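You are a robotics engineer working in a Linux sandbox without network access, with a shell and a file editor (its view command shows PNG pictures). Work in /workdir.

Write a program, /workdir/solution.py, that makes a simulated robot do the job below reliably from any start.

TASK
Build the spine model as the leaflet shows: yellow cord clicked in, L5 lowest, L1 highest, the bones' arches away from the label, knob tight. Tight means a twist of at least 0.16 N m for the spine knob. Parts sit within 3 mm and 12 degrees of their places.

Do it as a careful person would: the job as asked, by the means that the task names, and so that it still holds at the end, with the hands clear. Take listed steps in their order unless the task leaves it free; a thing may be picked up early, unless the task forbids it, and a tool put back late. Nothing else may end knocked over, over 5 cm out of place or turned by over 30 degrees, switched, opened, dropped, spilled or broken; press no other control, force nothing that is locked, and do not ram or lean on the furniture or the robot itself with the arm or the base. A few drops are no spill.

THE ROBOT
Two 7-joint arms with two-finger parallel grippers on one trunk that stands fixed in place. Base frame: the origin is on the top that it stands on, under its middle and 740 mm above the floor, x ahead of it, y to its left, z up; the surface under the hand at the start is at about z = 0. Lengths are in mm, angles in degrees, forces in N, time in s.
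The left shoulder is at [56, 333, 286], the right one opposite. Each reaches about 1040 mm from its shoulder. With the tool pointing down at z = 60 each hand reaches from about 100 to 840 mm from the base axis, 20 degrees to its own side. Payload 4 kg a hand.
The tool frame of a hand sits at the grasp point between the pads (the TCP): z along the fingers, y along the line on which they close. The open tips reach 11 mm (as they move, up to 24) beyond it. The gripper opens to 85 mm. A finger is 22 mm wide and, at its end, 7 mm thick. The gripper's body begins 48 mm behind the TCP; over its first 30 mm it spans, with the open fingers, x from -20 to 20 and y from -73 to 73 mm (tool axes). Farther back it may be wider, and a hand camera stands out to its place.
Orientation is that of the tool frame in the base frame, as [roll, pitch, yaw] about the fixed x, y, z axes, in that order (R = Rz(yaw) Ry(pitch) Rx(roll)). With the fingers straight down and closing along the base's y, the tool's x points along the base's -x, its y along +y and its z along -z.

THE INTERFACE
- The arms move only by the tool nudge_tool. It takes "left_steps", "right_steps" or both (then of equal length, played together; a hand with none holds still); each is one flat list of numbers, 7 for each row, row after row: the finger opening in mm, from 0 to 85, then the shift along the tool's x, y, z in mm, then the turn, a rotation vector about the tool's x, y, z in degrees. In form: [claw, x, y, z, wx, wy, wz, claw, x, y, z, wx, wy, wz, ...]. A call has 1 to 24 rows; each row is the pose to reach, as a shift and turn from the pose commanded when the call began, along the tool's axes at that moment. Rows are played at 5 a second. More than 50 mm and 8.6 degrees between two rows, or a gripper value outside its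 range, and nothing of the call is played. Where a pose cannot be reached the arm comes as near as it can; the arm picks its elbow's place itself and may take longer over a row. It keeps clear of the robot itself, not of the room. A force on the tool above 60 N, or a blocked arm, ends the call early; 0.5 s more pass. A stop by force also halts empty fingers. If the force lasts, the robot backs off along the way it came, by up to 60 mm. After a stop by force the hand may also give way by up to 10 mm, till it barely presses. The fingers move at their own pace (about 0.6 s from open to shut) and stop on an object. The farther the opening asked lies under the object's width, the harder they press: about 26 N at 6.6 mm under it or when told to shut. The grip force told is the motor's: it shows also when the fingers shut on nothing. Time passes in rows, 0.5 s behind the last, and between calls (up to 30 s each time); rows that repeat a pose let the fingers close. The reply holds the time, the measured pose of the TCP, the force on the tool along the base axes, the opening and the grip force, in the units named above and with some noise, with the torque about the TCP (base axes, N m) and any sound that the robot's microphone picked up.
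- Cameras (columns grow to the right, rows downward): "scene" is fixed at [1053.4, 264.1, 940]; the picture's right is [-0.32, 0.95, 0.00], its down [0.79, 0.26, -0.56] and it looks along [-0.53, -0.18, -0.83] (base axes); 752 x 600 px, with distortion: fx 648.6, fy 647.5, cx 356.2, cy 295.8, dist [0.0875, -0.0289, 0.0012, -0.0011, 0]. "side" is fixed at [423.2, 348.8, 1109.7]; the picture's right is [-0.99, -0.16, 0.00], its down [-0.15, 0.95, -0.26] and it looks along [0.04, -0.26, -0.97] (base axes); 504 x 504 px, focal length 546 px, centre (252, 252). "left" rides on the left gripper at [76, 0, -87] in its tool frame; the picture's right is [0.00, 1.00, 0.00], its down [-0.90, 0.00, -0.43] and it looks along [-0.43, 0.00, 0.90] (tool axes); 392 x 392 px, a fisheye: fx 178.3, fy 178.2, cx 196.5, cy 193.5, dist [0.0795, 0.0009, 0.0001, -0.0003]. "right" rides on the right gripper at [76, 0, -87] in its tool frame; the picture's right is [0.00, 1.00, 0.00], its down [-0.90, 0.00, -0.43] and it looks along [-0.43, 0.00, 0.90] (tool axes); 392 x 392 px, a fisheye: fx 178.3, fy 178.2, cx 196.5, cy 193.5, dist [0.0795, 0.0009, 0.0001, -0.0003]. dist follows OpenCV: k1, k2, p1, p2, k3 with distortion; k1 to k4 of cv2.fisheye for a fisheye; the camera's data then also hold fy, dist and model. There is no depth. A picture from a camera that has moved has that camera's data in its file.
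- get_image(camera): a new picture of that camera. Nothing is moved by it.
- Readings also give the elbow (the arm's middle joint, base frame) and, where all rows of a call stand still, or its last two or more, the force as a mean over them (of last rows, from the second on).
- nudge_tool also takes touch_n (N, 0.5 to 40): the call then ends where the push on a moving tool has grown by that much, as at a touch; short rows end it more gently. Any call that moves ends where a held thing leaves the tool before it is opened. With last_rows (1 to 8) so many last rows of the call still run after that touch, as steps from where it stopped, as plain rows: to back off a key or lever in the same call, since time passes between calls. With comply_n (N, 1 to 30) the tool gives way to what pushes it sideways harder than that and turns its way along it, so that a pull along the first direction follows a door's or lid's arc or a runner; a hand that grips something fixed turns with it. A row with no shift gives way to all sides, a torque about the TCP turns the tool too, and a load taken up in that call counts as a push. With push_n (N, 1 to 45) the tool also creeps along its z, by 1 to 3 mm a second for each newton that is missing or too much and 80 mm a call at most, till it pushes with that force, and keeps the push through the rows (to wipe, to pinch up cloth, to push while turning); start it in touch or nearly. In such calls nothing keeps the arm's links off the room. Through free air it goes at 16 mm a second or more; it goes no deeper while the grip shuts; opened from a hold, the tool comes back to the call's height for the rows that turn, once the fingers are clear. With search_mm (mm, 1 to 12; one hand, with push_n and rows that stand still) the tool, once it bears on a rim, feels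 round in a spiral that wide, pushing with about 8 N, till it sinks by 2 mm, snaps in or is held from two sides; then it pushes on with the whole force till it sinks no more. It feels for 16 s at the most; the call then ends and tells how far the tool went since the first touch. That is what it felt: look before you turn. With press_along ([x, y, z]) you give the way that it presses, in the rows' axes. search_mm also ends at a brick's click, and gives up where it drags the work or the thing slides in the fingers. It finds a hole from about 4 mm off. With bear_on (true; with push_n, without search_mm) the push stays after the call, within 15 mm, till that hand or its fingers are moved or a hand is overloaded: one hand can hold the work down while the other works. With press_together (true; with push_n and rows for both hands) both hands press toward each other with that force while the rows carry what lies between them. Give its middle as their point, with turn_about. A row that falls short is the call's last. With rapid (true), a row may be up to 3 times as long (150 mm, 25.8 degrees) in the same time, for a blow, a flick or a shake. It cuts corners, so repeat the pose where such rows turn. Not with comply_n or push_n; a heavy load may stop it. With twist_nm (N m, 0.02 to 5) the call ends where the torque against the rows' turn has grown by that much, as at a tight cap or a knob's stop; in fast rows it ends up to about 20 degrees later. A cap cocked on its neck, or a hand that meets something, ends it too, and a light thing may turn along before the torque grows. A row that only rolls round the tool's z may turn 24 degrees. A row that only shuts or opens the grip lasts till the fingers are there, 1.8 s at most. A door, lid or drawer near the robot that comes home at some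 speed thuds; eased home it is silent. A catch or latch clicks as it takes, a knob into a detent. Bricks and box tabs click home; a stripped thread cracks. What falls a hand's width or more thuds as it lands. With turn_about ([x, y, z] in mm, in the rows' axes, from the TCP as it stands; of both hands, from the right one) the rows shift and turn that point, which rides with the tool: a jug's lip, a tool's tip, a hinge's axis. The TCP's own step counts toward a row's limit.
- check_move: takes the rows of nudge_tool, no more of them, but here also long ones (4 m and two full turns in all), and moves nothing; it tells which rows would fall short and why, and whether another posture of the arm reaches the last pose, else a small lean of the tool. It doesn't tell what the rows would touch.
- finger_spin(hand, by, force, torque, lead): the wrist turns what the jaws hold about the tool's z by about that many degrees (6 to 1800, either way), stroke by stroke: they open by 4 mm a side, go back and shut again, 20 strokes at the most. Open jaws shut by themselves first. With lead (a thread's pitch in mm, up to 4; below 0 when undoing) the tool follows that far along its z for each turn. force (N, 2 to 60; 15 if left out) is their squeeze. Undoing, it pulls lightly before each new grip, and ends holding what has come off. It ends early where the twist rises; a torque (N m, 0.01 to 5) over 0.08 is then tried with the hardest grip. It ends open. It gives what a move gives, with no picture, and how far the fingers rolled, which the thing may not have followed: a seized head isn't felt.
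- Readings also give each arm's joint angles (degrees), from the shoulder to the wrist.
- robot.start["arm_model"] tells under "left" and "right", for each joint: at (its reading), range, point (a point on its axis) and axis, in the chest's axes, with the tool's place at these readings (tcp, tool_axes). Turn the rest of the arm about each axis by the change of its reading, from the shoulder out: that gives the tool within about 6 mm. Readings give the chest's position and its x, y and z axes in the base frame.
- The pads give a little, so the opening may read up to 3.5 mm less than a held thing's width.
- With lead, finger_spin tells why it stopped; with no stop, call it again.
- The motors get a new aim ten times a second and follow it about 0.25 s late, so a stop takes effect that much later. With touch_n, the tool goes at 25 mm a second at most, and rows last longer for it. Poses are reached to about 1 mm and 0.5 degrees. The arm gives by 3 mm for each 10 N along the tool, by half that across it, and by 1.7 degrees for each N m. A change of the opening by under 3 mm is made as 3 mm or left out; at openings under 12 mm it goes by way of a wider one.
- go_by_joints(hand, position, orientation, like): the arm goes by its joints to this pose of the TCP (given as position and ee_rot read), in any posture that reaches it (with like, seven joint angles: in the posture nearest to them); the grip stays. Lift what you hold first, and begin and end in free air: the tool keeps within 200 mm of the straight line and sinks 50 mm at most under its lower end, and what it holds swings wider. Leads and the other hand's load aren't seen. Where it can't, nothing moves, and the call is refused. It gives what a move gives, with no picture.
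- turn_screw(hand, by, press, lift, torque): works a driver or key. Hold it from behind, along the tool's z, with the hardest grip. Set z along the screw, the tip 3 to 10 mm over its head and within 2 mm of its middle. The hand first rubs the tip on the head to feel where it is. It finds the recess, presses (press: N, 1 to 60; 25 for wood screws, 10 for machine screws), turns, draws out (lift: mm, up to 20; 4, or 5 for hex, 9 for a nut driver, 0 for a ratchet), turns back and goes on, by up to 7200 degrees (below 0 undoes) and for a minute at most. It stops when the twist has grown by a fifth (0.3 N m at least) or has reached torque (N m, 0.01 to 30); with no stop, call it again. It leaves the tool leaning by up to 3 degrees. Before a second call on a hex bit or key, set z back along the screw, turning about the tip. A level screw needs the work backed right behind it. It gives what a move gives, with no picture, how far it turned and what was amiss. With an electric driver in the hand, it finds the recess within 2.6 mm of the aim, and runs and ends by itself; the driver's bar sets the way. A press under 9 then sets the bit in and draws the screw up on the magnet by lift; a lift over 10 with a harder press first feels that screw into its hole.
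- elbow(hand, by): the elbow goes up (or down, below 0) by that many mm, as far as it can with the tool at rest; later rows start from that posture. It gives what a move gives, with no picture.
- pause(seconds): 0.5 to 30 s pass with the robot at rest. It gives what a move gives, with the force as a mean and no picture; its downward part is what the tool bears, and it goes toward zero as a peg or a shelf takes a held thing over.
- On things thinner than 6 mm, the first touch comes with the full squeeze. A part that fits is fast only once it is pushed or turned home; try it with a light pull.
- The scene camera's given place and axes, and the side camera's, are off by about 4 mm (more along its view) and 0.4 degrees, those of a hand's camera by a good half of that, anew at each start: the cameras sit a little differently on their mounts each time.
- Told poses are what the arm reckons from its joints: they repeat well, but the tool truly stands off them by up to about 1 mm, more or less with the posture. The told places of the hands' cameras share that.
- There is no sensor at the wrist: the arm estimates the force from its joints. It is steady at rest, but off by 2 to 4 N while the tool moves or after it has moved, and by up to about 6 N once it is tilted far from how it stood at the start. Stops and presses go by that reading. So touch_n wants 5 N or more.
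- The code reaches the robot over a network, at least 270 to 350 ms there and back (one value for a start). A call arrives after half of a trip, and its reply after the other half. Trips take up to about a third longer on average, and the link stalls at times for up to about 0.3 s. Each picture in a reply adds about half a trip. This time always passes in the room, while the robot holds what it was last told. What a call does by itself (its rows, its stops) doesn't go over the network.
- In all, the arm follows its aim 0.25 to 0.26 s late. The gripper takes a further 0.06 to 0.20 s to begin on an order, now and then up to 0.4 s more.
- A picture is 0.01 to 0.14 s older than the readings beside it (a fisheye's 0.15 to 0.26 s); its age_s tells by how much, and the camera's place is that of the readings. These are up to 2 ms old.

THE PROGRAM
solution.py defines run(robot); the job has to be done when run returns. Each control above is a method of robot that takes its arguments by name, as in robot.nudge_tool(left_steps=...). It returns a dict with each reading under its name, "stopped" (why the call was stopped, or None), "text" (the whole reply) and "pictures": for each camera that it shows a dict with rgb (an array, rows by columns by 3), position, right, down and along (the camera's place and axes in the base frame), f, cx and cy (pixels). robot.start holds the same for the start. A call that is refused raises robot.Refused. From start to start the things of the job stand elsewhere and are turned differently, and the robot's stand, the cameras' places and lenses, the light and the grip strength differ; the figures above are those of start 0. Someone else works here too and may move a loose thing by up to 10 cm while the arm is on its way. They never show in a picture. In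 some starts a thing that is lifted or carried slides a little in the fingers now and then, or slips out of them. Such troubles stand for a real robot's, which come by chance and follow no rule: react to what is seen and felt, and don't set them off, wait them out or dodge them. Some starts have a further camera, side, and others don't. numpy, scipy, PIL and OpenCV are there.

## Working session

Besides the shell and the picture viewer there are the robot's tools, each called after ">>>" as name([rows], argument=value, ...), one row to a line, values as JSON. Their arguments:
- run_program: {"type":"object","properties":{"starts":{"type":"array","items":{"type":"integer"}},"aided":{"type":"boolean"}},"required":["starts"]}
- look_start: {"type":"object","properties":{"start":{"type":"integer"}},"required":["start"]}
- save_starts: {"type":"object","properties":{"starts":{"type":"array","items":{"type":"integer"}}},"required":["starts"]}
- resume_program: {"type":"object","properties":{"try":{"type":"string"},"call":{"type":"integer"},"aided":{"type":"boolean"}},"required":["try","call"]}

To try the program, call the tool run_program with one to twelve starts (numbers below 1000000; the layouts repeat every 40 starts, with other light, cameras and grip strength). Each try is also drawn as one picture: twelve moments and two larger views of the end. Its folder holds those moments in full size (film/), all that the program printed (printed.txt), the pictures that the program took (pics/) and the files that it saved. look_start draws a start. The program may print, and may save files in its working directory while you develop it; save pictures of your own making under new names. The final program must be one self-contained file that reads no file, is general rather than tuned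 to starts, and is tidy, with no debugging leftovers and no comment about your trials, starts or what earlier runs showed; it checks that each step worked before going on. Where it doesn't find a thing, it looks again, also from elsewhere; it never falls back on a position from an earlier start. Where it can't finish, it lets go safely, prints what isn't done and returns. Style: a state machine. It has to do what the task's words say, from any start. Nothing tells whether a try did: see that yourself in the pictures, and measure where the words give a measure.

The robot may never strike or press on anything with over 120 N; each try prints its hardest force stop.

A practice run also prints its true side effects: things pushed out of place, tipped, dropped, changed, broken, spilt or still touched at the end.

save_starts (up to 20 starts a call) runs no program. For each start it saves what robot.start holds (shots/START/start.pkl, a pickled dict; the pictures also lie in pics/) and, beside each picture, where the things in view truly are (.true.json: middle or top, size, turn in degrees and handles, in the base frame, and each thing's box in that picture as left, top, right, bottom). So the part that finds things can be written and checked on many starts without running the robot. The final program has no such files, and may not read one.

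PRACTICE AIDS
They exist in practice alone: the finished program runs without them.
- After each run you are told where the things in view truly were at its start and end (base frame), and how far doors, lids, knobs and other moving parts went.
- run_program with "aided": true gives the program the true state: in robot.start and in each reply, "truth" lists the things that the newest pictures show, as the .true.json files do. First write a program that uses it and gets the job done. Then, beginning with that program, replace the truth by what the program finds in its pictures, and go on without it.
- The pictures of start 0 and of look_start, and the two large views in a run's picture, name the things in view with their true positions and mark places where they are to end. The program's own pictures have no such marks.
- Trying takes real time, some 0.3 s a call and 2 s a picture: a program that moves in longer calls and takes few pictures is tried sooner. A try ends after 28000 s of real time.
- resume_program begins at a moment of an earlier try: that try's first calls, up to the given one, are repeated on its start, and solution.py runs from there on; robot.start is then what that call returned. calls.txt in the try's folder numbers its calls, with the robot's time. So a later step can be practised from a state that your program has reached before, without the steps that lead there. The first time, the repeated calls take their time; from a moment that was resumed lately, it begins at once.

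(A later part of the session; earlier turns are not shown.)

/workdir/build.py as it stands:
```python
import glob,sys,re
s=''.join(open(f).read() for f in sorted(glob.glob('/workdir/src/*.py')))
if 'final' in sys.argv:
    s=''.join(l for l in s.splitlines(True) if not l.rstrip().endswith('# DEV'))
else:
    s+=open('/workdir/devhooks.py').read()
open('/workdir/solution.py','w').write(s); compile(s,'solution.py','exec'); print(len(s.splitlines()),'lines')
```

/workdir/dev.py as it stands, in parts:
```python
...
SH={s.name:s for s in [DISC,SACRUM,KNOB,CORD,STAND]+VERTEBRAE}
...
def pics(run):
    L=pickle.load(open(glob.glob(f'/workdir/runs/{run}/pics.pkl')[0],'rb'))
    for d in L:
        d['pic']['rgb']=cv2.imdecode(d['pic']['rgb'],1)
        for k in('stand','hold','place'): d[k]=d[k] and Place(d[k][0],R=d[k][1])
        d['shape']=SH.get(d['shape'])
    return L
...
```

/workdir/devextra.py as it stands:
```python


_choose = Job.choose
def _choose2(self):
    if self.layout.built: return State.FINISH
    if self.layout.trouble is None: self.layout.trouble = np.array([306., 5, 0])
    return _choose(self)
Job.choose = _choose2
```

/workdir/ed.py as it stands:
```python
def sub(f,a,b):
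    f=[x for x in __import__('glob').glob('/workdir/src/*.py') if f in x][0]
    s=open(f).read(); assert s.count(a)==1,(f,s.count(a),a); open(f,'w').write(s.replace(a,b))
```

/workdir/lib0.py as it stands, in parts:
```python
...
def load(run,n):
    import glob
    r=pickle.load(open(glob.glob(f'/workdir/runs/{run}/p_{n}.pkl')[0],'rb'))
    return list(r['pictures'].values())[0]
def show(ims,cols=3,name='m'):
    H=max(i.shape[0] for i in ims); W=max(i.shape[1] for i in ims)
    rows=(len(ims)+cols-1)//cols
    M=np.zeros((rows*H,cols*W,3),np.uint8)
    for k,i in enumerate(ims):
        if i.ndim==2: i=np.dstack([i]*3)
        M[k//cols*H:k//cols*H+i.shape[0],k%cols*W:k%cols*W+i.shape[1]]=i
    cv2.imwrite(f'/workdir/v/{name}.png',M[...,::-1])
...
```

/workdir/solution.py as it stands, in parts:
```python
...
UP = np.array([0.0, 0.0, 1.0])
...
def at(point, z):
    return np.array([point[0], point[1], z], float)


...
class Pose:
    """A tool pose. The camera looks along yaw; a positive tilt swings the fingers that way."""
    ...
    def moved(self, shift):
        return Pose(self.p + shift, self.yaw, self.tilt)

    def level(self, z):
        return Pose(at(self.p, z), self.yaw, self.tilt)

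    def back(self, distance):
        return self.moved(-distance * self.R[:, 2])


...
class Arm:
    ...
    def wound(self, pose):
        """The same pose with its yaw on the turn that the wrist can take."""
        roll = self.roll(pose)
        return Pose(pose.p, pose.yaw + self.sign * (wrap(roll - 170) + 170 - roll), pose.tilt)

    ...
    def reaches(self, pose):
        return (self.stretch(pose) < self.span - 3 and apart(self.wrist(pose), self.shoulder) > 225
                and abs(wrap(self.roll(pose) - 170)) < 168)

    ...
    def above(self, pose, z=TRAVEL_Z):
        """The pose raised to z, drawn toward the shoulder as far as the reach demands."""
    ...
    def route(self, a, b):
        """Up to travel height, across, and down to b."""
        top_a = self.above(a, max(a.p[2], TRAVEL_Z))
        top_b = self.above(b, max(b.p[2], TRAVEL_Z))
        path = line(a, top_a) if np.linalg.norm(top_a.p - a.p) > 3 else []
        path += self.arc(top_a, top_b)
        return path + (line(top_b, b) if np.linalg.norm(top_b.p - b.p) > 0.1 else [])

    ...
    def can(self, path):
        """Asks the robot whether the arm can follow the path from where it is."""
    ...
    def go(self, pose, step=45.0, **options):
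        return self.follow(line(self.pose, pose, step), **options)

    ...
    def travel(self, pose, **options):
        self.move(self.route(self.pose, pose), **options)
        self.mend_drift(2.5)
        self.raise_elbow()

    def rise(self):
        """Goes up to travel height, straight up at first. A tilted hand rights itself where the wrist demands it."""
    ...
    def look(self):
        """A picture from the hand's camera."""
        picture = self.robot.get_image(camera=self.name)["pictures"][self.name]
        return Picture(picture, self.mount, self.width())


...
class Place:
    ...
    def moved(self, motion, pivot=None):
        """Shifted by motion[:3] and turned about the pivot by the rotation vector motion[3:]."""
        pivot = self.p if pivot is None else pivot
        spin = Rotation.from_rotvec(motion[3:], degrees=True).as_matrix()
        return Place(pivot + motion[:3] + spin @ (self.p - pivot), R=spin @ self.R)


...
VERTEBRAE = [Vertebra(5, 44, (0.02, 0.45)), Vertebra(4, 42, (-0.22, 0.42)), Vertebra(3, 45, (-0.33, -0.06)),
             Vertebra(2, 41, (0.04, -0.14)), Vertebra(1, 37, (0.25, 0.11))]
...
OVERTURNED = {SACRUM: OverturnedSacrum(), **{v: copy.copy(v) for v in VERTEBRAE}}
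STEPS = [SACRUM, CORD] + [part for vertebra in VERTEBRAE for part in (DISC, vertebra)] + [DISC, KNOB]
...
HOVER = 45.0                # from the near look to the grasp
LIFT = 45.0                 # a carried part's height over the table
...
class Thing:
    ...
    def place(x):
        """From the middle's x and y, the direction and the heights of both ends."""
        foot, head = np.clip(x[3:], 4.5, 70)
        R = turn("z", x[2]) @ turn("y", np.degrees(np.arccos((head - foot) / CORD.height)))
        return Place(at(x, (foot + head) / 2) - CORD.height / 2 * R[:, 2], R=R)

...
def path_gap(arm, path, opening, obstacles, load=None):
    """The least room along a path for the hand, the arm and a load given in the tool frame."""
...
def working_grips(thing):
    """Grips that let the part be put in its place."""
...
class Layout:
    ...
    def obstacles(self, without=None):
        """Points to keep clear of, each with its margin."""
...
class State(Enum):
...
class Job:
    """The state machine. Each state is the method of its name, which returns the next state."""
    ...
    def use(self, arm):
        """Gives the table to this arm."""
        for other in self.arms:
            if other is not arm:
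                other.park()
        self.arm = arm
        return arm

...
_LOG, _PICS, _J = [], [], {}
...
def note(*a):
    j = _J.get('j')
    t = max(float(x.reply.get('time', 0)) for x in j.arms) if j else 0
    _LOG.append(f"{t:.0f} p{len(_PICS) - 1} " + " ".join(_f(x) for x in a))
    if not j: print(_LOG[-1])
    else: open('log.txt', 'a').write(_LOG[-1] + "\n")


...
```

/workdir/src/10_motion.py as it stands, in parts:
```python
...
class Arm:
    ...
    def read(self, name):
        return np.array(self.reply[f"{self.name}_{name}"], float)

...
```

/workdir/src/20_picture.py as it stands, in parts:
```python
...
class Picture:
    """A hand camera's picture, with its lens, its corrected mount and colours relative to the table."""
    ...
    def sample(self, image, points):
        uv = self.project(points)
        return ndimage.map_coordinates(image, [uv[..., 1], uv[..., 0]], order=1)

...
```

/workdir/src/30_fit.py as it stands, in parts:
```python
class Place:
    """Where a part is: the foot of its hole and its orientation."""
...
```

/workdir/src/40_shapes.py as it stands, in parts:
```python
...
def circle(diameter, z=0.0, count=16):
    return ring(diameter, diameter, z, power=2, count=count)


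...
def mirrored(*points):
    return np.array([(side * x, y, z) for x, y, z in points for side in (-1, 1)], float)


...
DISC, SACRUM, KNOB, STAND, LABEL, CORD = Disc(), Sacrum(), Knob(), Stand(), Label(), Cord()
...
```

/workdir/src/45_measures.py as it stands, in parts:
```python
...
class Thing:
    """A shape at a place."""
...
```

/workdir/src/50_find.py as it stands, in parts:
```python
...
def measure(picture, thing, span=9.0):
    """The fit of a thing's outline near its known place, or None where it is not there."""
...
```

```bash
cd /workdir; cut -c1-220 runs/042_start39999/log.txt | grep -v "^[0-9]* p[0-9]* stand"; cat > /tmp/b.py <<'E'
from dev import *
SH['sacrum']=SACRUM
L=pics('042_start39999')
show([d['pic']['rgb'] for d in L if d['state']=='turn_over'],3)
E
python - < /tmp/b.py
```

```text
145 p4 cord scores (0.97) [216.6 -125.9 6.00] 0.00 0.00
145 p4 survey 5 [418.1 24.3 0.00] -176.9 leaflet 0.91 [724.0 -200.0 0.00] 180.0 ((sacrum [304.2 11.5]) (disc [207.3 -214.3]) (disc [397.9 -191.1]) (disc [501.5 172.2]) (disc [202.3 -4.37]) (disc [414.5 210.8]) (L5 [713.9
145 p4 plan sacrum left  [0.00 11.0 28.0] 180.0 0.00 [304.2 11.5 32.9] 62.6 [418.7 13.3 287.9] 44.6 4 16 [27.0 35.1 -40.4 60.9 22.0 91.1 28.4]
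201 p12 mount [-0.08 -1.59 -1.11 -0.31 0.05 0.11] 0.20 ((disc 8) (disc 7) (stand 5) (disc 5) (L2 5) (knob 5) (L5 4))
201 p12 plan sacrum left  [0.00 11.0 28.0] 180.0 0.00 [304.2 11.5 32.9] 62.6 [417.6 14.4 287.9] 44.5 4 16 [68.2 26.3 44.7 79.3 -18.4 81.9 -83.5]
222 p14 plan sacrum left fetch [0.00 11.0 10.0] 0 0 [305.4 4.01 20.4] 66.2 [284.0 68.0 65.4] 36.2 0 5 [50.4 13.4 -2.60 91.4 0.60 75.2 117.0]
230 p16 near sacrum [-0.34 0.20 0.00] -1.37 0.79
235 p16 grip sacrum 55.8 [0.02 -0.27 0.42]
245 p16 down [281.3 57.3 0.48] -13.4
247 p16   rejected sacrum right False 180.0 -55 256.8
247 p16 plan sacrum left fetch [0.00 11.0 10.0] 0 0 [283.9 68.0 20.4] 36.1 [292.0 108.0 65.4] 106.1 0 11 [36.9 6.30 -14.0 100.5 1.60 73.2 142.1]
254 p18 near sacrum [0.65 -0.39 0.00] 2.48 0.76
260 p18 grip sacrum 55.8 [0.24 0.01 0.52]
271 p18 down [301.6 102.6 0.58] 62.3
274 p18 plan sacrum left  [15.0 11.0 10.0] 0.00 -55 [302.5 127.8 23.6] 102.1 [313.9 135.3 111.0] 88.7 0 14 [58.3 2.30 15.8 104.6 -0.80 73.2 75.5]
281 p20 near sacrum [-0.07 -1.62 0.00] -2.23 0.83
287 p20 grip sacrum 53.7 [0.43 -0.42 0.61]
297 p21 on end [314.1 135.1 62.8] [0.50 -2.90 3.40] 53.7 
301 p22 drawn [270.2 80.7 38.5] [1.40 0.00 0.10] 53.7 None 
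305 p23 let go 
342 p31 cord scores (0.90) [216.3 -125.9 6.00] 0.00 0.00
342 p31 survey 8 [417.3 25.2 0.00] -177.5 leaflet 0.90 [724.0 -200.0 0.00] 180.0 ((sacrum [316.3 40.1]) (disc [202.5 -6.26]) (disc [206.1 -215.4]) (disc [501.2 171.7]) (disc [396.9 -190.9]) (disc [414.0 210.1]) (knob [30
342 p31 plan sacrum left fetch [0.00 11.0 28.0] 164 -15 [315.4 39.3 32.6] 270.6 [283.1 67.2 77.6] 270.7 0 2 [51.7 29.9 9.60 62.4 -4.70 88.1 47.0]
383 p33 near sacrum [0.59 -0.67 0.00] -7.23 0.74
389 p33 grip sacrum 59.5 [-0.46 -0.09 -0.40]
398 p33 down [293.2 62.4 0.42] 57.1
401 p33 plan sacrum left  [0.00 11.0 28.0] 0.00 0.00 [284.0 68.4 32.9] 106.5 [417.7 14.3 287.9] 223.9 5 28 [93.2 8.40 33.3 101.1 10.7 75.1 -104.1]
411 p35 near sacrum [-0.11 -0.37 0.00] -0.72 0.89
417 p35 grip sacrum 55.1 [-0.33 0.17 -0.44]
426 p36 held sacrum 0.83 [1.40 0.29 4.99] [-0.38 -0.51 2.00]
428 p36   drift left [-0.07 -0.94 -0.30]
432 p36 stud sacrum [0.00 0.00] [0.37 -0.01 232.2] [-0.70 -1.60 1.50]
436 p36 rod (0 0 0) [-1.68 -0.18 163.1] 160.5 [2.60 -0.50 7.50]
439 p36   reply thread [418.1 14.5 200.2] 64.9 (heard: thud)
444 p37 seated sacrum 0.98
450 p37   drift left [-1.25 -0.49 2.30]
450 p37 real 358.0
```

View /workdir/v/m.png

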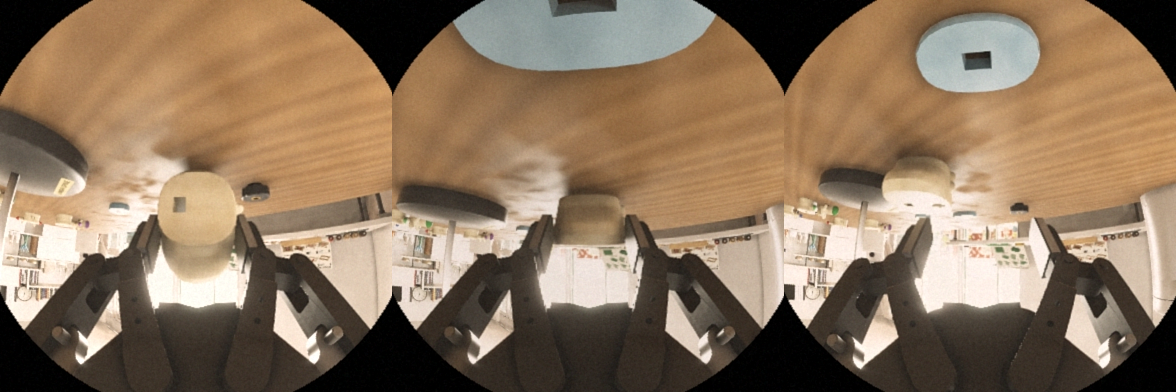

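```bash
cd /workdir; python - <<'E'
from ed import sub
sub('plan','Pose(at(spot, 66) + 35','Pose(at(spot, 60) + 35')
sub('job','arm.go(arm.pose.level(58), step=5, touch_n=8)','arm.go(arm.pose.moved(-LIFT * UP), step=5, touch_n=8)')
E
cat > devflip.py <<'E'


_choose, _turn = Job.choose, Job.turn_over
_X = dict(todo=list(VERTEBRAE), look=False)
def _turn2(self):
    _X['look'] = True
    return _turn(self)
def _choose2(self):
    layout = self.layout
    if _X['look']:
        v = _X['todo'].pop(0); _X['look'] = False; self.setbacks = self.choices = 0
        t = [t for t in layout.loose if t.shape is v]
        _J['s'] = 'under'
        if t:
            t = t[0]; note('UNDER', v.name, t.place.p, t.place.yaw)
            self.plan.thing = t
            for arm in [self.arms[0]]:
                self.use(arm)
                for g in working_grips(t):
                    pose = arm.wound(g.pose(t.place)).back(HOVER)
                    if arm.reaches(pose) and path_gap(arm, [arm.above(pose), pose], 85, layout.obstacles()) > 0 and arm.can(arm.route(arm.pose, pose)):
                        arm.travel(pose, opening=85); arm.look(); note('under look', v.name, g.yaw); arm.rise()
        layout.trouble = None
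    if not _X['todo']: return State.FINISH
    v = _X['todo'][0]
    STEPS.remove(v); STEPS.insert(0, v)
    for t in layout.loose:
        if t.shape is v: t.shape = OVERTURNED[v]
    if self.choices > 7 or self.setbacks > 2:
        note('SKIP', v.name); _X['todo'].pop(0); self.setbacks = self.choices = 0
        return State.SURVEY
    return _choose(self)
Job.choose, Job.turn_over = _choose2, _turn2
E
python build.py && cat devflip.py >> solution.py
```

```text
1993 lines
```

>>> run_program(starts=[17437,66121])

```text
start 17437: the program ran to its end; ended at 758 s after 354 calls; force stops 0; side effects: none; picture: runs/043_start17437/film.png
truly, at the start (base frame, mm): spine stand middle [418.0, 103.0, 121.0], turned 90.0 degrees; sacrum middle [293.0, -128.0, 18.0], turned 8.0 degrees; spinal disc middle [215.0, 46.0, 5.0], turned -98.0 degrees; vertebra middle [729.0, 110.0, 15.0], turned 134.0 degrees; spinal disc middle [291.0, 86.0, 5.0], turned -84.0 degrees; vertebra middle [695.0, -70.0, 15.0], turned -177.0 degrees; spinal disc middle [164.0, 224.0, 5.0], turned -15.0 degrees; vertebra middle [589.0, 58.0, 15.0], turned -94.0 degrees; spinal disc middle [478.0, -79.0, 5.0], turned 101.0 degrees; vertebra middle [564.0, -71.0, 15.0], turned -12.0 degrees; spinal disc middle [387.0, -104.0, 5.0], turned -169.0 degrees; vertebra middle [809.0, -64.0, 15.0], turned -118.0 degrees; spinal disc middle [343.0, -25.0, 5.0], turned -172.0 degrees; yellow nerve cord middle [194.0, -105.0, 96.0], turned -87.0 degrees; spine knob middle [160.0, 56.0, 8.0], turned 88.0 degrees; cord block middle [194.0, -105.0, 16.0], turned -177.0 degrees
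truly, at the end (base frame, mm): spine stand middle [418.0, 103.0, 121.0], turned 90.0 degrees; sacrum middle [293.0, -128.0, 18.0], turned 8.0 degrees; spinal disc middle [215.0, 46.0, 5.0], turned -98.0 degrees; vertebra middle [673.0, 145.0, 14.0], turned 12.0 degrees; spinal disc middle [291.0, 86.0, 5.0], turned -84.0 degrees; vertebra middle [672.0, -16.0, 14.0], turned 88.0 degrees; spinal disc middle [164.0, 224.0, 5.0], turned -15.0 degrees; vertebra middle [537.0, 150.0, 14.0], turned 157.0 degrees; spinal disc middle [478.0, -79.0, 5.0], turned 101.0 degrees; vertebra middle [535.0, -15.0, 14.0], turned 145.0 degrees; spinal disc middle [387.0, -104.0, 5.0], turned -169.0 degrees; vertebra middle [809.0, -64.0, 15.0], turned -118.0 degrees; spinal disc middle [343.0, -25.0, 5.0], turned -172.0 degrees; yellow nerve cord middle [194.0, -105.0, 96.0], turned -87.0 degrees; spine knob middle [160.0, 56.0, 8.0], turned 88.0 degrees; muscle stimulator middle [245.0, -790.0, 37.0], turned 0.0 degrees
Setback in survey: the left arm did not get where it was sent.
Setback in survey: the left arm did not get where it was sent.
Setback in survey: the left arm did not get where it was sent.
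Setback in survey: the left arm did not get where it was sent.
Setback in survey: the left arm did not get where it was sent.
Setback in survey: the left arm did not get where it was sent.
Setback in survey: the left arm did not get where it was sent.
Setback in survey: the left arm did not get where it was sent.
Setback in survey: the left arm did not get where it was sent.
Not done: L2, L3, L4, L5, sacrum, cord, disc, disc, disc, disc, disc, L1, disc, knob.

start 66121: the program ran to its end; ended at 845 s after 360 calls; force stops 0; side effects: none; picture: runs/043_start66121/film.png
truly, at the start (base frame, mm): spine stand middle [445.0, 24.0, 121.0], turned -83.0 degrees; sacrum middle [322.0, -177.0, 18.0], turned -12.0 degrees; spinal disc middle [179.0, -136.0, 5.0], turned 109.0 degrees; vertebra middle [704.0, 75.0, 15.0], turned 48.0 degrees; spinal disc middle [172.0, 80.0, 5.0], turned 55.0 degrees; vertebra middle [695.0, -65.0, 15.0], turned -6.0 degrees; spinal disc middle [161.0, 318.0, 5.0], turned -6.0 degrees; vertebra middle [598.0, 200.0, 15.0], turned -5.0 degrees; spinal disc middle [327.0, -82.0, 5.0], turned 53.0 degrees; vertebra middle [585.0, -81.0, 15.0], turned 178.0 degrees; spinal disc middle [460.0, -102.0, 5.0], turned -18.0 degrees; vertebra middle [837.0, -45.0, 15.0], turned -64.0 degrees; spinal disc middle [412.0, 159.0, 5.0], turned 73.0 degrees; yellow nerve cord middle [137.0, -36.0, 96.0], turned -110.0 degrees; spine knob middle [321.0, 117.0, 8.0], turned -40.0 degrees; leaflet middle [647.0, -286.0, 133.0], turned 176.0 degrees
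truly, at the end (base frame, mm): spine stand middle [445.0, 24.0, 121.0], turned -83.0 degrees; sacrum middle [322.0, -177.0, 18.0], turned -12.0 degrees; spinal disc middle [179.0, -136.0, 5.0], turned 109.0 degrees; vertebra middle [605.0, 90.0, 14.0], turned -46.0 degrees; spinal disc middle [172.0, 80.0, 5.0], turned 55.0 degrees; vertebra middle [688.0, 272.0, 14.0], turned 15.0 degrees; spinal disc middle [161.0, 318.0, 5.0], turned -6.0 degrees; vertebra middle [561.0, 211.0, 14.0], turned -21.0 degrees; spinal disc middle [327.0, -82.0, 5.0], turned 53.0 degrees; vertebra middle [583.0, -80.0, 14.0], turned 110.0 degrees; spinal disc middle [460.0, -102.0, 5.0], turned -18.0 degrees; vertebra middle [490.0, 322.0, 14.0], turned -11.0 degrees; spinal disc middle [412.0, 159.0, 5.0], turned 73.0 degrees; yellow nerve cord middle [137.0, -36.0, 96.0], turned -110.0 degrees; spine knob middle [321.0, 117.0, 8.0], turned -40.0 degrees; muscle stimulator middle [245.0, -790.0, 37.0], turned 0.0 degrees
Setback in turn_over: the left arm did not get where it was sent.
Not done: L1, L2, L3, L4, L5, sacrum, cord, disc, disc, disc, disc, disc, disc, knob.
```

```bash
cd /workdir; for r in 043_start17437 043_start66121; do echo == $r; grep -E "plan|on end|drawn|short|SETBACK|UNTWIST|untwisted|UNDER|under look|SKIP|cannot|rejected" runs/$r/log.txt | cut -c1-250 | head -64; done
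```

```text
== 043_start17437
33 p4 plan L5 left fetch [0.00 64.0 13.0] 90 0 [705.9 87.4 27.4] 242.6 [690.6 95.8 72.4] 312.3 0 10 [26.7 34.9 -40.3 61.4 21.6 90.5 28.5]
95 p12 plan L5 left fetch [0.00 64.0 13.0] 90 0 [705.9 87.4 27.4] 242.6 [690.6 95.8 72.4] 312.3 0 10 [64.3 19.9 46.6 88.1 -14.9 78.3 -84.7]
128 p14 plan L5 left  [0.00 0.00 14.0] 270.0 -55 [664.0 160.8 24.4] 127.7 [683.4 97.8 105.0] 302.6 0 26 [30.1 52.3 43.4 29.5 -34.4 104.5 -121.8]
160 p17 on end [683.9 96.4 69.8] [1.10 2.30 4.10] 54.8 
164 p18 drawn [669.5 165.0 49.0] [-0.50 -3.00 6.20] 54.8 None 
168 p19   cannot 38 left hand would fall short: row 7, 8, 9, 10, 11, 12, 13, 14, 15, 16, 17, 18, 19, 20, 21, 22, 23 (row 7: joint 6 at its end (1 is at the shoulder); short by 3.0 mm and 9.0 degrees; another posture of the arm reaches the last pose)
168 p19   cannot 24 left hand would fall short: row 12, 13, 14, 15, 16, 17, 18, 19, 20, 21, 22, 23, 24 (row 12: joint 6 at its end (1 is at the shoulder); short by 3.0 mm and 7.0 degrees; another posture of the arm reaches the last pose)
192 p25 UNDER L5 [667.9 168.9 0.00] -167.9
220 p26 under look L5 90.0
231 p27 under look L5 270.0
234 p27 plan L4 left  [0.00 0.00 14.0] 270.0 -55 [693.9 -37.0 24.7] 122.1 [714.9 -26.9 105.0] 23.9 0 18 [12.2 49.6 -10.0 30.8 7.70 99.9 60.6]
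257 p30 on end [717.1 -27.9 69.8] [-1.40 -1.20 0.40] 52.0 
261 p31 drawn [648.9 -23.0 50.1] [0.30 -1.70 5.60] 52.0 None 
296 p40 UNDER L4 [645.1 -15.1 0.00] -91.4
331 p41 under look L4 90.0
343 p42 under look L4 270.0
346 p42 plan L3 left fetch [0.00 -1.00 14.0] 270 0 [561.6 60.0 25.3] 204.1 [541.2 187.7 70.3] 130.9 0 9 [30.4 51.1 0.50 26.9 -0.70 102.1 -28.7]
374 p44 plan L3 left  [0.00 0.00 14.0] 270.0 -55 [538.4 193.3 25.1] 130.5 [560.3 198.0 105.0] 91.1 0 15 [4.00 28.7 -21.2 70.7 10.1 82.4 41.2]
395 p47 on end [560.4 198.7 71.9] [-1.40 0.90 1.50] 49.6 
399 p48 drawn [544.7 130.4 51.1] [-0.90 2.10 4.60] 49.2 None 
436 p57 UNDER L3 [529.6 121.3 0.00] -16.5
462 p58 under look L3 90.0
473 p59 under look L3 270.0
476 p59 plan L2 left fetch [0.00 -1.00 14.0] 270 0 [558.1 -98.8 25.8] 298.8 [518.6 -9.48 70.8] 228.7 0 10 [51.5 34.2 51.7 70.0 -25.9 87.4 -77.4]
507 p61 plan L2 left  [0.00 0.00 14.0] 270.0 -55 [512.0 -10.8 25.3] 229.4 [561.3 26.4 105.0] 91.6 0 22 [50.8 39.1 32.9 54.2 -19.9 91.3 -37.0]
533 p64 on end [561.8 26.8 71.4] [-1.00 -1.00 -0.40] 46.8 
538 p65 drawn [527.3 -34.2 50.3] [-0.80 1.90 3.00] 46.8 None 
556 p68   cannot 15 left hand would fall short: row 6, 7, 8, 9, 10, 11, 12, 13, 14, 15 (row 6: joint 6, 7 at its end (1 is at the shoulder); short by 6.0 mm and 7.0 degrees; another posture of the arm reaches the last pose)
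564 p69   short left [240.0 -120.0 330.0] 248.2 0.00 [286.3 -13.5 327.9] [101.0 59.3 121.4 88.1 123.7 -117.5 -175.3] [5.00 -31.0 496.1] 0, 0.0, 1.0]]
564 p69 SETBACK survey the left arm did not get where it was sent 
579 p71   cannot 15 left hand would fall short: row 6, 7, 8, 9, 10, 11, 12, 13, 14, 15 (row 6: joint 6, 7 at its end (1 is at the shoulder); short by 6.0 mm and 7.0 degrees; another posture of the arm reaches the last pose)
587 p72   short left [240.0 -120.0 330.0] 248.2 0.00 [288.7 -11.0 329.5] [100.6 59.0 121.1 87.6 124.2 -117.5 -175.5] [7.90 -30.1 498.1] 0, 0.0, 1.0]]
587 p72 SETBACK survey the left arm did not get where it was sent 
602 p74   cannot 15 left hand would fall short: row 6, 7, 8, 9, 10, 11, 12, 13, 14, 15 (row 6: joint 6, 7 at its end (1 is at the shoulder); short by 6.0 mm and 7.0 degrees; another posture of the arm reaches the last pose)
610 p75   short left [240.0 -120.0 330.0] 248.2 0.00 [288.3 -11.9 329.6] [100.8 59.0 121.1 87.6 124.1 -117.4 -175.3] [7.00 -30.1 498.1] 0, 0.0, 1.0]]
610 p75 SETBACK survey the left arm did not get where it was sent 
625 p77   cannot 15 left hand would fall short: row 6, 7, 8, 9, 10, 11, 12, 13, 14, 15 (row 6: joint 6, 7 at its end (1 is at the shoulder); short by 6.0 mm and 7.0 degrees; another posture of the arm reaches the last pose)
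633 p78   short left [240.0 -120.0 330.0] 248.2 0.00 [288.7 -10.8 329.2] [100.5 58.9 121.0 87.8 124.0 -117.6 -175.4] [8.90 -29.9 498.0] 0, 0.0, 1.0]]
633 p78 SETBACK survey the left arm did not get where it was sent 
648 p80   cannot 15 left hand would fall short: row 6, 7, 8, 9, 10, 11, 12, 13, 14, 15 (row 6: joint 6, 7 at its end (1 is at the shoulder); short by 6.0 mm and 7.0 degrees; another posture of the arm reaches the last pose)
656 p81   short left [240.0 -120.0 330.0] 248.2 0.00 [288.6 -12.4 329.3] [100.8 58.9 121.1 87.8 123.9 -117.3 -175.6] [7.10 -29.9 498.2] 0, 0.0, 1.0]]
656 p81 SETBACK survey the left arm did not get where it was sent 
671 p83   cannot 15 left hand would fall short: row 6, 7, 8, 9, 10, 11, 12, 13, 14, 15 (row 6: joint 6, 7 at its end (1 is at the shoulder); short by 6.0 mm and 7.0 degrees; another posture of the arm reaches the last pose)
679 p84   short left [240.0 -120.0 330.0] 248.2 0.00 [287.7 -12.2 329.6] [100.8 59.0 121.1 87.6 124.1 -117.5 -175.4] [7.10 -30.0 498.1] 0, 0.0, 1.0]]
679 p84 SETBACK survey the left arm did not get where it was sent 
694 p86   cannot 15 left hand would fall short: row 6, 7, 8, 9, 10, 11, 12, 13, 14, 15 (row 6: joint 6, 7 at its end (1 is at the shoulder); short by 6.0 mm and 7.0 degrees; another posture of the arm reaches the last pose)
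702 p87   short left [240.0 -120.0 330.0] 248.2 0.00 [288.5 -11.2 329.2] [100.6 58.9 121.0 87.8 124.1 -117.4 -175.5] [7.80 -30.0 499.0] 0, 0.0, 1.0]]
702 p87 SETBACK survey the left arm did not get where it was sent 
717 p89   cannot 15 left hand would fall short: row 6, 7, 8, 9, 10, 11, 12, 13, 14, 15 (row 6: joint 6, 7 at its end (1 is at the shoulder); short by 6.0 mm and 7.0 degrees; another posture of the arm reaches the last pose)
725 p90   short left [240.0 -120.0 330.0] 248.2 0.00 [287.9 -11.6 329.2] [100.8 59.0 121.2 87.8 124.0 -117.5 -175.5] [6.80 -29.8 498.0] 0, 0.0, 1.0]]
725 p90 SETBACK survey the left arm did not get where it was sent 
740 p92   cannot 15 left hand would fall short: row 6, 7, 8, 9, 10, 11, 12, 13, 14, 15 (row 6: joint 6, 7 at its end (1 is at the shoulder); short by 6.0 mm and 7.0 degrees; another posture of the arm reaches the last pose)
748 p93   short left [240.0 -120.0 330.0] 248.2 0.00 [289.0 -12.5 329.8] [100.8 58.9 121.1 87.7 123.9 -117.4 -175.5] [7.00 -29.9 499.0] 0, 0.0, 1.0]]
748 p93 SETBACK survey the left arm did not get where it was sent 
== 043_start66121
34 p4 plan L5 left fetch [0.00 64.0 13.0] 90 0 [671.7 101.2 27.4] 157.7 [601.4 38.5 72.4] 282.6 0 16 [26.5 35.3 -41.2 61.0 22.3 91.2 28.0]
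96 p12 plan L5 left fetch [0.00 64.0 13.0] 90 0 [671.7 101.2 27.4] 157.7 [601.4 38.5 72.4] 282.6 0 16 [55.2 26.3 27.7 75.1 -11.8 81.5 -90.1]
133 p14 plan L5 left  [0.00 0.00 14.0] 270.0 -55 [620.4 105.1 24.4] 96.0 [594.6 45.6 105.0] 268.3 0 25 [38.3 47.8 34.2 37.3 -25.1 99.6 -92.7]
162 p17 on end [595.6 45.4 70.9] [1.90 0.30 0.90] 54.7 
166 p18 drawn [630.0 105.0 49.4] [1.20 -1.10 4.50] 54.7 None 
170 p19   cannot 34 left hand would fall short: row 5, 6, 7, 8, 9, 10, 11, 12, 13, 14, 15, 16, 17, 18, 19, 20, 21, 22, 23, 24 (row 5: joint 6 at its end (1 is at the shoulder); short by 5.0 mm and 9.0 degrees; another posture of the arm reaches the l
170 p19   cannot 20 left hand would fall short: row 7, 8, 9, 10, 11, 12, 13, 14, 15, 16, 17, 18, 19, 20 (row 7: joint 6 at its end (1 is at the shoulder); short by 2.0 mm and 3.0 degrees; another posture of the arm reaches the last pose)
191 p25 UNDER L5 [622.8 107.7 0.00] 133.0
218 p26 under look L5 90.0
229 p27 under look L5 270.0
232 p27 plan L4 left fetch [-43.0 32.0 19.5] 170 0 [652.4 -54.0 27.4] 196.7 [663.1 271.0 72.4] 164.7 0 9 [19.1 43.9 -6.20 41.7 4.10 94.5 113.8]
261 p29 plan L4 left  [0.00 0.00 14.0] 270.0 -55 [698.9 224.5 24.7] 268.5 [717.9 223.9 105.0] 302.6 0 14 [9.60 43.8 12.7 42.1 -9.10 94.7 19.7]
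286 p32 on end [717.5 224.1 70.7] [-0.70 0.20 -0.50] 52.0 
290 p33 drawn [690.9 287.7 48.8] [-0.60 0.70 2.30] 52.0 None 
294 p34   cannot 38 left hand would fall short: row 7, 8, 9, 10, 11, 12, 13, 14, 15, 16, 17, 18, 19, 20, 21 (row 7: joint 6 at its end (1 is at the shoulder); short by 2.0 mm and 8.0 degrees; another posture of the arm reaches the last pose)
294 p34   cannot 24 left hand would fall short: row 12, 13, 14, 15, 16, 17, 18, 19, 20, 21, 22, 23, 24 (row 12: joint 6 at its end (1 is at the shoulder); short by 3.0 mm and 8.0 degrees; another posture of the arm reaches the last pose)
318 p40 UNDER L4 [681.2 299.0 0.00] -167.0
345 p41 under look L4 90.0
356 p42 under look L4 270.0
360 p42 plan L3 left fetch [0.00 -1.00 14.0] 90 0 [596.8 170.8 25.3] 102.8 [530.9 193.1 70.3] 31.7 0 10 [1.60 48.0 -4.30 33.5 3.30 98.7 73.3]
387 p44 plan L3 left  [0.00 0.00 14.0] 270.0 -55 [524.1 191.8 25.1] 211.9 [544.2 167.0 105.0] 268.9 0 15 [-3.00 28.8 -32.4 73.2 15.0 82.1 136.8]
414 p47 on end [545.3 166.6 70.3] [2.30 -1.20 1.80] 49.6 
419 p48 drawn [569.0 231.9 48.2] [-0.50 -0.70 3.40] 49.3 None 
423 p49   cannot 34 left hand would fall short: row 7, 8, 9, 10, 11, 12, 13, 14, 15, 16, 17, 18, 19, 20 (row 7: joint 6 at its end (1 is at the shoulder); short by 8.0 mm and 15.0 degrees; another posture of the arm reaches the last pose)
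423 p49   cannot 20 left hand would fall short: row 11, 12, 13, 14, 15 (row 11: joint 6 at its end (1 is at the shoulder); short by 8.0 mm and 8.0 degrees; another posture of the arm reaches the last pose)
449 p55 UNDER L3 [573.1 238.0 0.00] 156.4
475 p56 under look L3 90.0
486 p57 under look L3 270.0
489 p57 plan L2 left  [0.00 0.00 14.0] 270.0 -55 [583.6 -45.9 25.3] 126.2 [616.4 -62.8 105.0] 57.4 0 16 [-2.90 31.8 -24.0 66.4 12.4 84.1 94.5]
510 p60 on end [617.6 -63.5 71.2] [0.00 -1.40 -1.60] 46.9 
515 p61 drawn [553.9 -90.1 49.4] [-0.10 0.90 3.10] 46.9 None 
549 p70 UNDER L2 [555.1 -87.8 0.00] -74.2
584 p71 under look L2 90.0
594 p72 under look L2 270.0
606 p72   rejected L1 right False 270.0 -55 173.9
606 p72 plan L1 right fetch [0.00 -1.00 14.0] 270 -15 [807.3 -58.0 28.3] 173.9 [462.6 288.3 73.3] 205.1 0 13 [-56.8 21.6 9.00 66.2 -3.50 92.3 33.0]
652 p80   rejected L1 right False 270.0 -55 173.9
652 p80 plan L1 right fetch [0.00 -1.00 14.0] 270 -15 [807.3 -58.0 28.3] 173.9 [462.6 288.3 73.3] 205.1 0 13 [68.2 35.0 49.5 67.8 -25.9 88.0 -80.7]
687 p82   rejected L1 right False 270.0 -55 205.0
697 p82 plan L1 left  [0.00 0.00 14.0] 270.0 -55 [460.1 285.2 25.6] 218.3 [482.8 269.4 105.0] 269.7 0 15 [-51.4 21.9 17.1 66.2 -6.10 92.9 35.0]
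726 p85 on end [482.9 269.7 71.7] [0.70 1.60 1.90] 43.9 
730 p86 drawn [493.1 337.7 48.8] [0.70 1.00 2.40] 43.9 None 
734 p86   short left [498.0 370.5 79.5] 256.2 45.1 [495.9 359.8 72.0] [-175.3 -74.8 -108.3 88.1 -76.1 117.5 -3.20] [464.9 282.8 390.0] 0, 0.0, 1.0]]
734 p86 SETBACK turn_over the left arm did not get where it was sent 
734 p86   cannot 7 left hand would fall short: row 4, 5, 6, 7 (row 4: joint 1, 6 at its end (1 is at the shoulder); short by 36.0 mm and 1.0 degrees; another posture of the arm reaches the last pose)
776 p94 UNDER L1 [499.4 351.3 0.00] 161.2
817 p95 under look L1 90.0
828 p96 under look L1 270.0
831 p96 UNTWIST left [499.4 351.3 305.0] [-153.8 -24.5 -131.2 83.0 -18.3 80.9 131.5]
840 p96   untwisted [530.1 352.9 380.0] [-0.90 21.7 3.30 65.9 -1.10 92.3 112.5]
```

```bash
cd /workdir; cat > /tmp/b.py <<'E'
from dev import *
ims=[]
for r,idx in (('043_start17437',(26,27,41,59)),('043_start66121',(41,71))):
    L=pics(r)
    for i in idx:
        ims.append(cv2.resize(L[i]['pic']['rgb'][110:290,90:300],None,fx=2,fy=2,interpolation=cv2.INTER_CUBIC))
L=pics('039_start96510')
k=[d for d in L if d['state']=='approach' and d['shape'] in VERTEBRAE and d['pose'][0][2]<100]
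for d in k[:3]: ims.append(cv2.resize(d['pic']['rgb'][110:290,90:300],None,fx=2,fy=2,interpolation=cv2.INTER_CUBIC))
show(ims,3)
E
python - < /tmp/b.py
```

```text
(no output)
```

View /workdir/v/m.png

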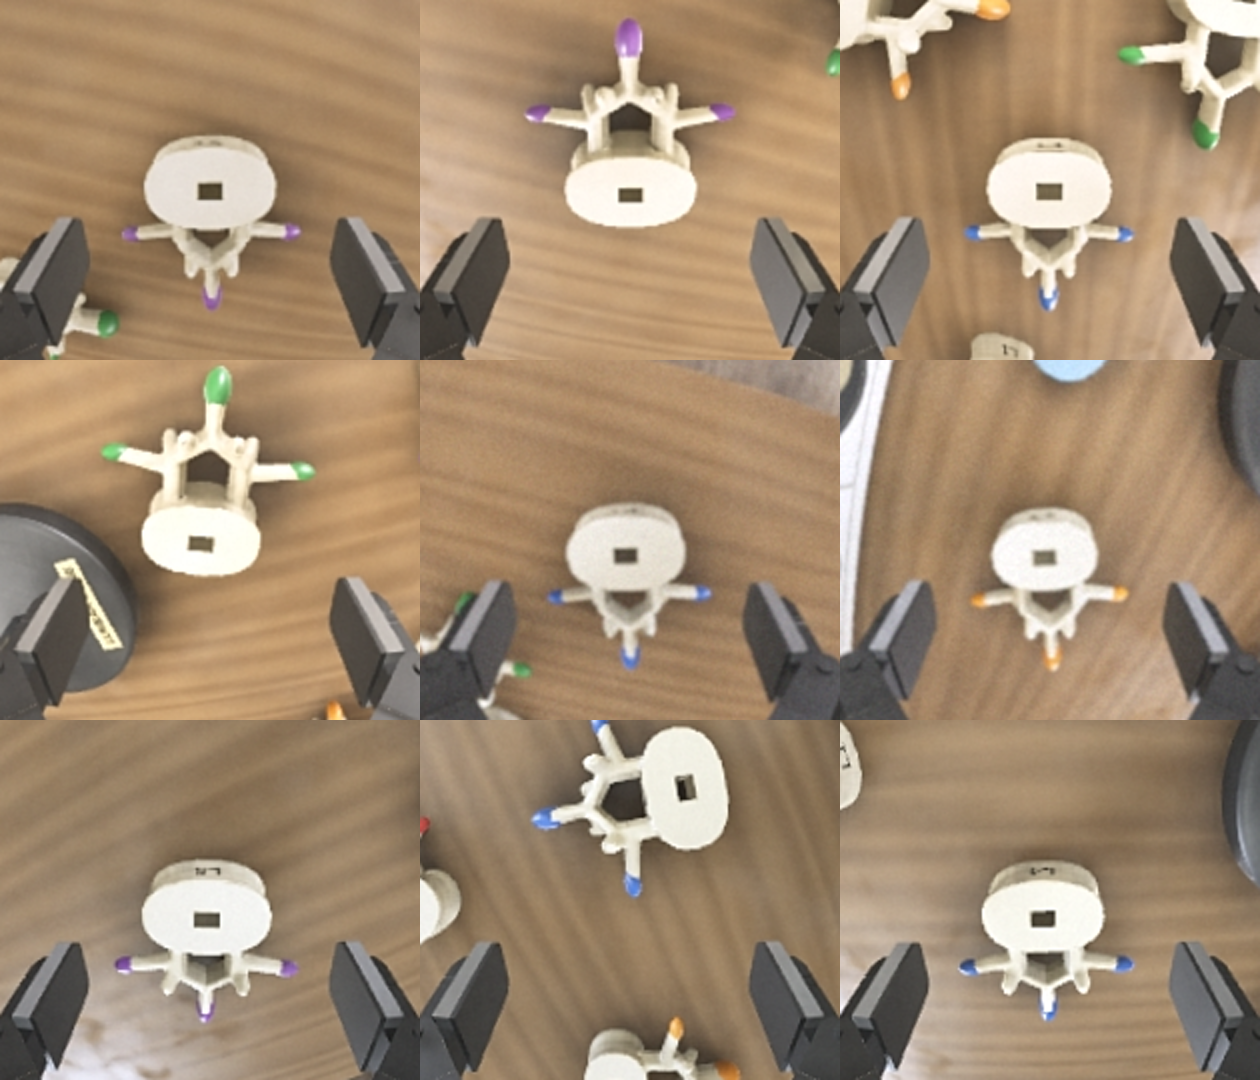

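```bash
cd /workdir; cat > /tmp/b.py <<'E'
from dev import *
import re
data=[]
for r in sorted(glob.glob('runs/03[2-9]*/pics.pkl')):
    run=r.split('/')[1]; L=pics(run)
    for i,d in enumerate(L):
        if d['state']=='approach' and d['shape'] in VERTEBRAE and d['pose'][0][2]<110 and d['place'].p[2]<1:
            data.append((run,i,0,d['shape'].name,d['place'].p,d['place'].yaw,d['pic'],d['mount']))
for run in ('043_start17437','043_start66121'):
    L=pics(run); log=open(f'runs/{run}/log.txt').read()
    for m in re.finditer(r'p(\d+) under look (L\d)',log):
        d=L[int(m[1])]
        data.append((run,int(m[1]),1,m[2],d['place'].p,d['place'].yaw,d['pic'],d['mount']))
out=[]
for run,i,u,name,p,yaw,pc,mount in data:
    P=Picture(pc,mount); sh=SH[name]; f=measure(P,Thing(sh,Place(p,yaw)))
    if f is None: print('none',run,i,u); continue
    out.append((run,i,u,name,f.place.p,f.place.yaw,f.share,pc,mount))
pickle.dump(out,open('/tmp/near.pkl','wb')); print(len(out),sum(o[2] for o in out))
E
time python - < /tmp/b.py; cat > /tmp/c.py <<'E'
from dev import *
np.set_printoptions(precision=1,suppress=True,linewidth=170)
D=pickle.load(open('/tmp/near.pkl','rb'))
def tint(picture, shape, points):
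    colours = np.stack([picture.sample(picture.red, points), picture.sample(picture.blue, points)], -1)
    plain = np.array([-0.08, 0.12])
    way = (shape.tip_colour - plain) / np.linalg.norm(shape.tip_colour - plain)
    return (colours - plain) @ way - 2*np.abs((colours - plain) @ [-way[1], way[0]])
rows=[]
g=np.stack(np.meshgrid(np.arange(-12,12.1,0.5),np.arange(-12,12.1,0.5),[0.]),-1).reshape(-1,3)
for run,i,u,name,p,yaw,share,pc,mount in D:
    P=Picture(pc,mount); sh=SH[name]; pl=Place(p,yaw); eye=pl.R.T@(P.position-p); c=[]
    for t in sh.tips:
        pts=t+g; w=tint(P,sh,pl(pts)); w=np.maximum(w-0.45*np.percentile(w,98),0)
        c.append(w@pts/w.sum())
    rows.append((run,i,u,name,share,eye,np.array(c)))
pickle.dump(rows,open('/tmp/tips.pkl','wb'))
from scipy.optimize import least_squares
for name in ('L5','L4','L3','L2','L1'):
  for u in (0,1):
    R=[r for r in rows if r[3]==name and r[2]==u]
    res=[]
    for k in range(3):
        def miss(x): return np.concatenate([(r[5]+(x-r[5])*(r[5][2]-r[6][k][2])/(r[5][2]-x[2])-r[6][k])[:2] for r in R])
        s=least_squares(miss,SH[name].tips[k],loss='soft_l1',f_scale=0.7); res.append((s.x,np.median(np.abs(s.fun))))
    print(name,u,len(R),'share',np.round(np.median([r[4] for r in R]),2),*[f'{a} {b:.2f}' for a,b in res])
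E
python - < /tmp/c.py
```

```text
none 032_start115 50 0
none 033_start120 26 0
none 036_start137725 26 0
none 036_start27121 29 0
none 038_start38455 26 0
none 038_start647423 68 0
none 039_start809996 34 0
504 16
L5 0 93 share 1.0 [-39.6  30.1  19.1] 0.39 [39.6 30.1 18.8] 0.40 [-0.2 62.8 18. ] 0.56
L5 1 4 share 0.86 [-40.2  32.   10.3] 0.27 [40.6 32.2 10.9] 0.44 [ 0.5 63.5 23.1] 0.26
L4 0 106 share 1.0 [-37.8  30.3  18.6] 0.39 [38.  30.2 18.5] 0.35 [-0.1 62.9 17.4] 0.50
L4 1 4 share 0.83 [-38.5  32.   10. ] 0.30 [38.3 32.5 10.6] 0.32 [-0.1 63.5 22.5] 0.26
L3 0 73 share 1.0 [-41.1  30.3  18.3] 0.53 [41.3 30.1 18.1] 0.53 [-0.2 62.9 18.2] 0.69
L3 1 4 share 0.82 [-42.   32.6  10.8] 0.46 [41.5 31.6 10.2] 0.68 [-0.1 64.  22.4] 0.63
L2 0 80 share 1.0 [-36.8  30.5  19.6] 0.82 [37.7 30.3 18.3] 0.63 [ 0.5 63.9 16.9] 1.06
L2 1 2 share 0.84 [-38.7  30.2  10. ] 0.02 [38.9 32.2 10.2] 0.00 [-0.  63.2 23.5] 0.95
L1 0 136 share 1.0 [-33.   30.3  18.2] 0.54 [33.2 29.8 18.5] 0.70 [ 0.1 63.1 16.8] 1.11
L1 1 2 share 0.81 [-32.8  33.4  10.4] 0.36 [33.4 32.5  9.7] 0.79 [-1.5 66.  20.1] 0.24
real	1m55.642s
user	1m38.537s
sys	0m16.849s
```

```bash
cd /workdir; cat > /tmp/c.py <<'E'
from dev import *
np.set_printoptions(precision=2,suppress=True,linewidth=170)
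D=pickle.load(open('/tmp/near.pkl','rb'))
def tint(picture, shape, points):
    colours = np.stack([picture.sample(picture.red, points), picture.sample(picture.blue, points)], -1)
    plain = np.array([-0.08, 0.12])
    way = (shape.tip_colour - plain) / np.linalg.norm(shape.tip_colour - plain)
    return (colours - plain) @ way - 2*np.abs((colours - plain) @ [-way[1], way[0]])
span=dict(L5=44,L4=42,L3=45,L2=41,L1=37)
rows=[]
for run,i,u,name,p,yaw,share,pc,mount in D:
    P=Picture(pc,mount); sh=SH[name]; pl=Place(p,yaw); s=span[name]
    up=np.r_[mirrored((s-4,30,18.5)),[[0,63,17.5]]]; ov=np.r_[mirrored((s-3.5,32,10.5)),[[0,63.5,22.5]]]
    r=[]
    for dia in (3,5):
        a,b=(np.maximum(tint(P,sh,pl(t[:,None]+circle(dia,count=8))),0).mean(1) for t in (up,ov))
        r+=[b.sum()/(a.sum()+b.sum()+1e-6), b[:2].sum()/(a[:2].sum()+b[:2].sum()+1e-6)]
    rows.append([u]+r+[share,(a.sum()+b.sum())])
R=np.array(rows)
print('upright',np.percentile(R[R[:,0]==0,1:],[0,50,90,99,100],axis=0))
print('over',np.percentile(R[R[:,0]==1,1:],[0,10,50,100],axis=0))
for k in np.argsort(-R[:,2]*(R[:,0]==0))[:6]: print(D[k][:4],R[k])
E
python - < /tmp/c.py
```

```text
upright [[0.22 0.1  0.21 0.16 0.78 0.82]
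 [0.38 0.39 0.35 0.35 1.   1.62]
 [0.48 0.48 0.46 0.45 1.   2.26]
 [0.57 0.54 0.49 0.49 1.   2.54]
 [0.64 0.61 0.53 0.55 1.   2.6 ]]
over [[0.51 0.52 0.53 0.56 0.75 0.9 ]
 [0.58 0.57 0.61 0.6  0.79 0.96]
 [0.67 0.76 0.65 0.69 0.84 1.73]
 [0.84 0.92 0.79 0.82 0.88 2.47]]
('039_start74189', 57, 0, 'L2') [0.   0.6  0.61 0.53 0.55 1.   1.11]
('036_start27121', 71, 0, 'L2') [0.   0.54 0.58 0.49 0.48 1.   1.24]
('039_start74189', 45, 0, 'L3') [0.   0.55 0.57 0.48 0.48 1.   2.41]
('033_start121', 89, 0, 'L2') [0.   0.56 0.54 0.47 0.43 1.   1.2 ]
('036_start666692', 61, 0, 'L2') [0.   0.55 0.54 0.51 0.49 1.   1.2 ]
('032_start109', 54, 0, 'L3') [0.   0.52 0.54 0.46 0.47 1.   2.43]
```

```bash
cd /workdir; cat > /tmp/c.py <<'E'
from dev import *
np.set_printoptions(precision=2,suppress=True,linewidth=170)
D=pickle.load(open('/tmp/near.pkl','rb'))
def tint(picture, shape, points):
    colours = np.stack([picture.sample(picture.red, points), picture.sample(picture.blue, points)], -1)
    plain = np.array([-0.08, 0.12])
    way = (shape.tip_colour - plain) / np.linalg.norm(shape.tip_colour - plain)
    return (colours - plain) @ way - 2*np.abs((colours - plain) @ [-way[1], way[0]])
span=dict(L5=44,L4=42,L3=45,L2=41,L1=37)
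grid = np.array(list(product(range(-12, 13), range(-12, 13), [0])), float)
def off(P,sh,pl,tips):
    t=tint(P,sh,pl(tips[:,None]+grid)); w=np.maximum(t-0.45*t.max(1,keepdims=True),1e-9)
    return np.linalg.norm(w@grid/w.sum(1,keepdims=True),axis=1)
rows=[]
for run,i,u,name,p,yaw,share,pc,mount in D:
    P=Picture(pc,mount); sh=SH[name]; pl=Place(p,yaw); s=span[name]
    up=np.r_[mirrored((s-4,30,18.5)),[[0,63,17.5]]]; ov=np.r_[mirrored((s-3.5,32,10.5)),[[0,63.5,22.5]]]
    a,b=off(P,sh,pl,up),off(P,sh,pl,ov)
    rows.append([u,a.mean()-b.mean(),a[:2].mean()-b[:2].mean(),np.median(a-b),a.mean(),b.mean(),share,P.position[2]])
R=np.array(rows)
print('upright',np.percentile(R[R[:,0]==0,1:],[0,50,90,99,100],axis=0))
print('over',np.percentile(R[R[:,0]==1,1:],[0,10,50,100],axis=0))
for k in np.argsort(-(R[:,1]+10)*(R[:,0]==0))[:6]: print(D[k][:4],R[k])
E
python - < /tmp/c.py
```

```text
upright [[ -5.24  -6.91  -6.09   0.31   1.37   0.78 150.18]
 [ -3.25  -3.47  -3.47   1.21   4.67   1.   158.74]
 [ -1.35  -1.34  -1.36   2.07   5.43   1.   178.26]
 [ -0.71  -0.24  -0.56   3.82   6.71   1.   183.92]
 [  0.01   0.18   0.11   4.87   7.32   1.   186.37]]
over [[  1.22   1.37   0.38   2.8    0.54   0.75 155.5 ]
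 [  2.03   1.92   1.97   3.31   0.67   0.79 156.2 ]
 [  2.95   3.67   3.8    5.28   1.91   0.84 161.63]
 [  4.31   4.61   4.47   6.65   3.06   0.88 163.83]]
('036_start81404', 62, 0, 'L2') [  0.     0.01  -0.05   0.11   2.58   2.57   1.   163.91]
('033_start117', 78, 0, 'L1') [  0.    -0.24   0.11  -0.67   1.2    1.43   1.   180.04]
('039_start74189', 45, 0, 'L3') [  0.    -0.27   0.18  -0.11   1.1    1.37   1.   178.58]
('033_start127', 52, 0, 'L3') [  0.    -0.6   -0.58  -0.63   0.79   1.39   1.   179.74]
('037_start81404', 52, 0, 'L2') [  0.    -0.63  -1.     0.11   2.31   2.94   1.   162.21]
('036_start470330', 68, 0, 'L1') [  0.    -0.73  -0.38  -0.44   0.9    1.63   0.98 181.99]
```

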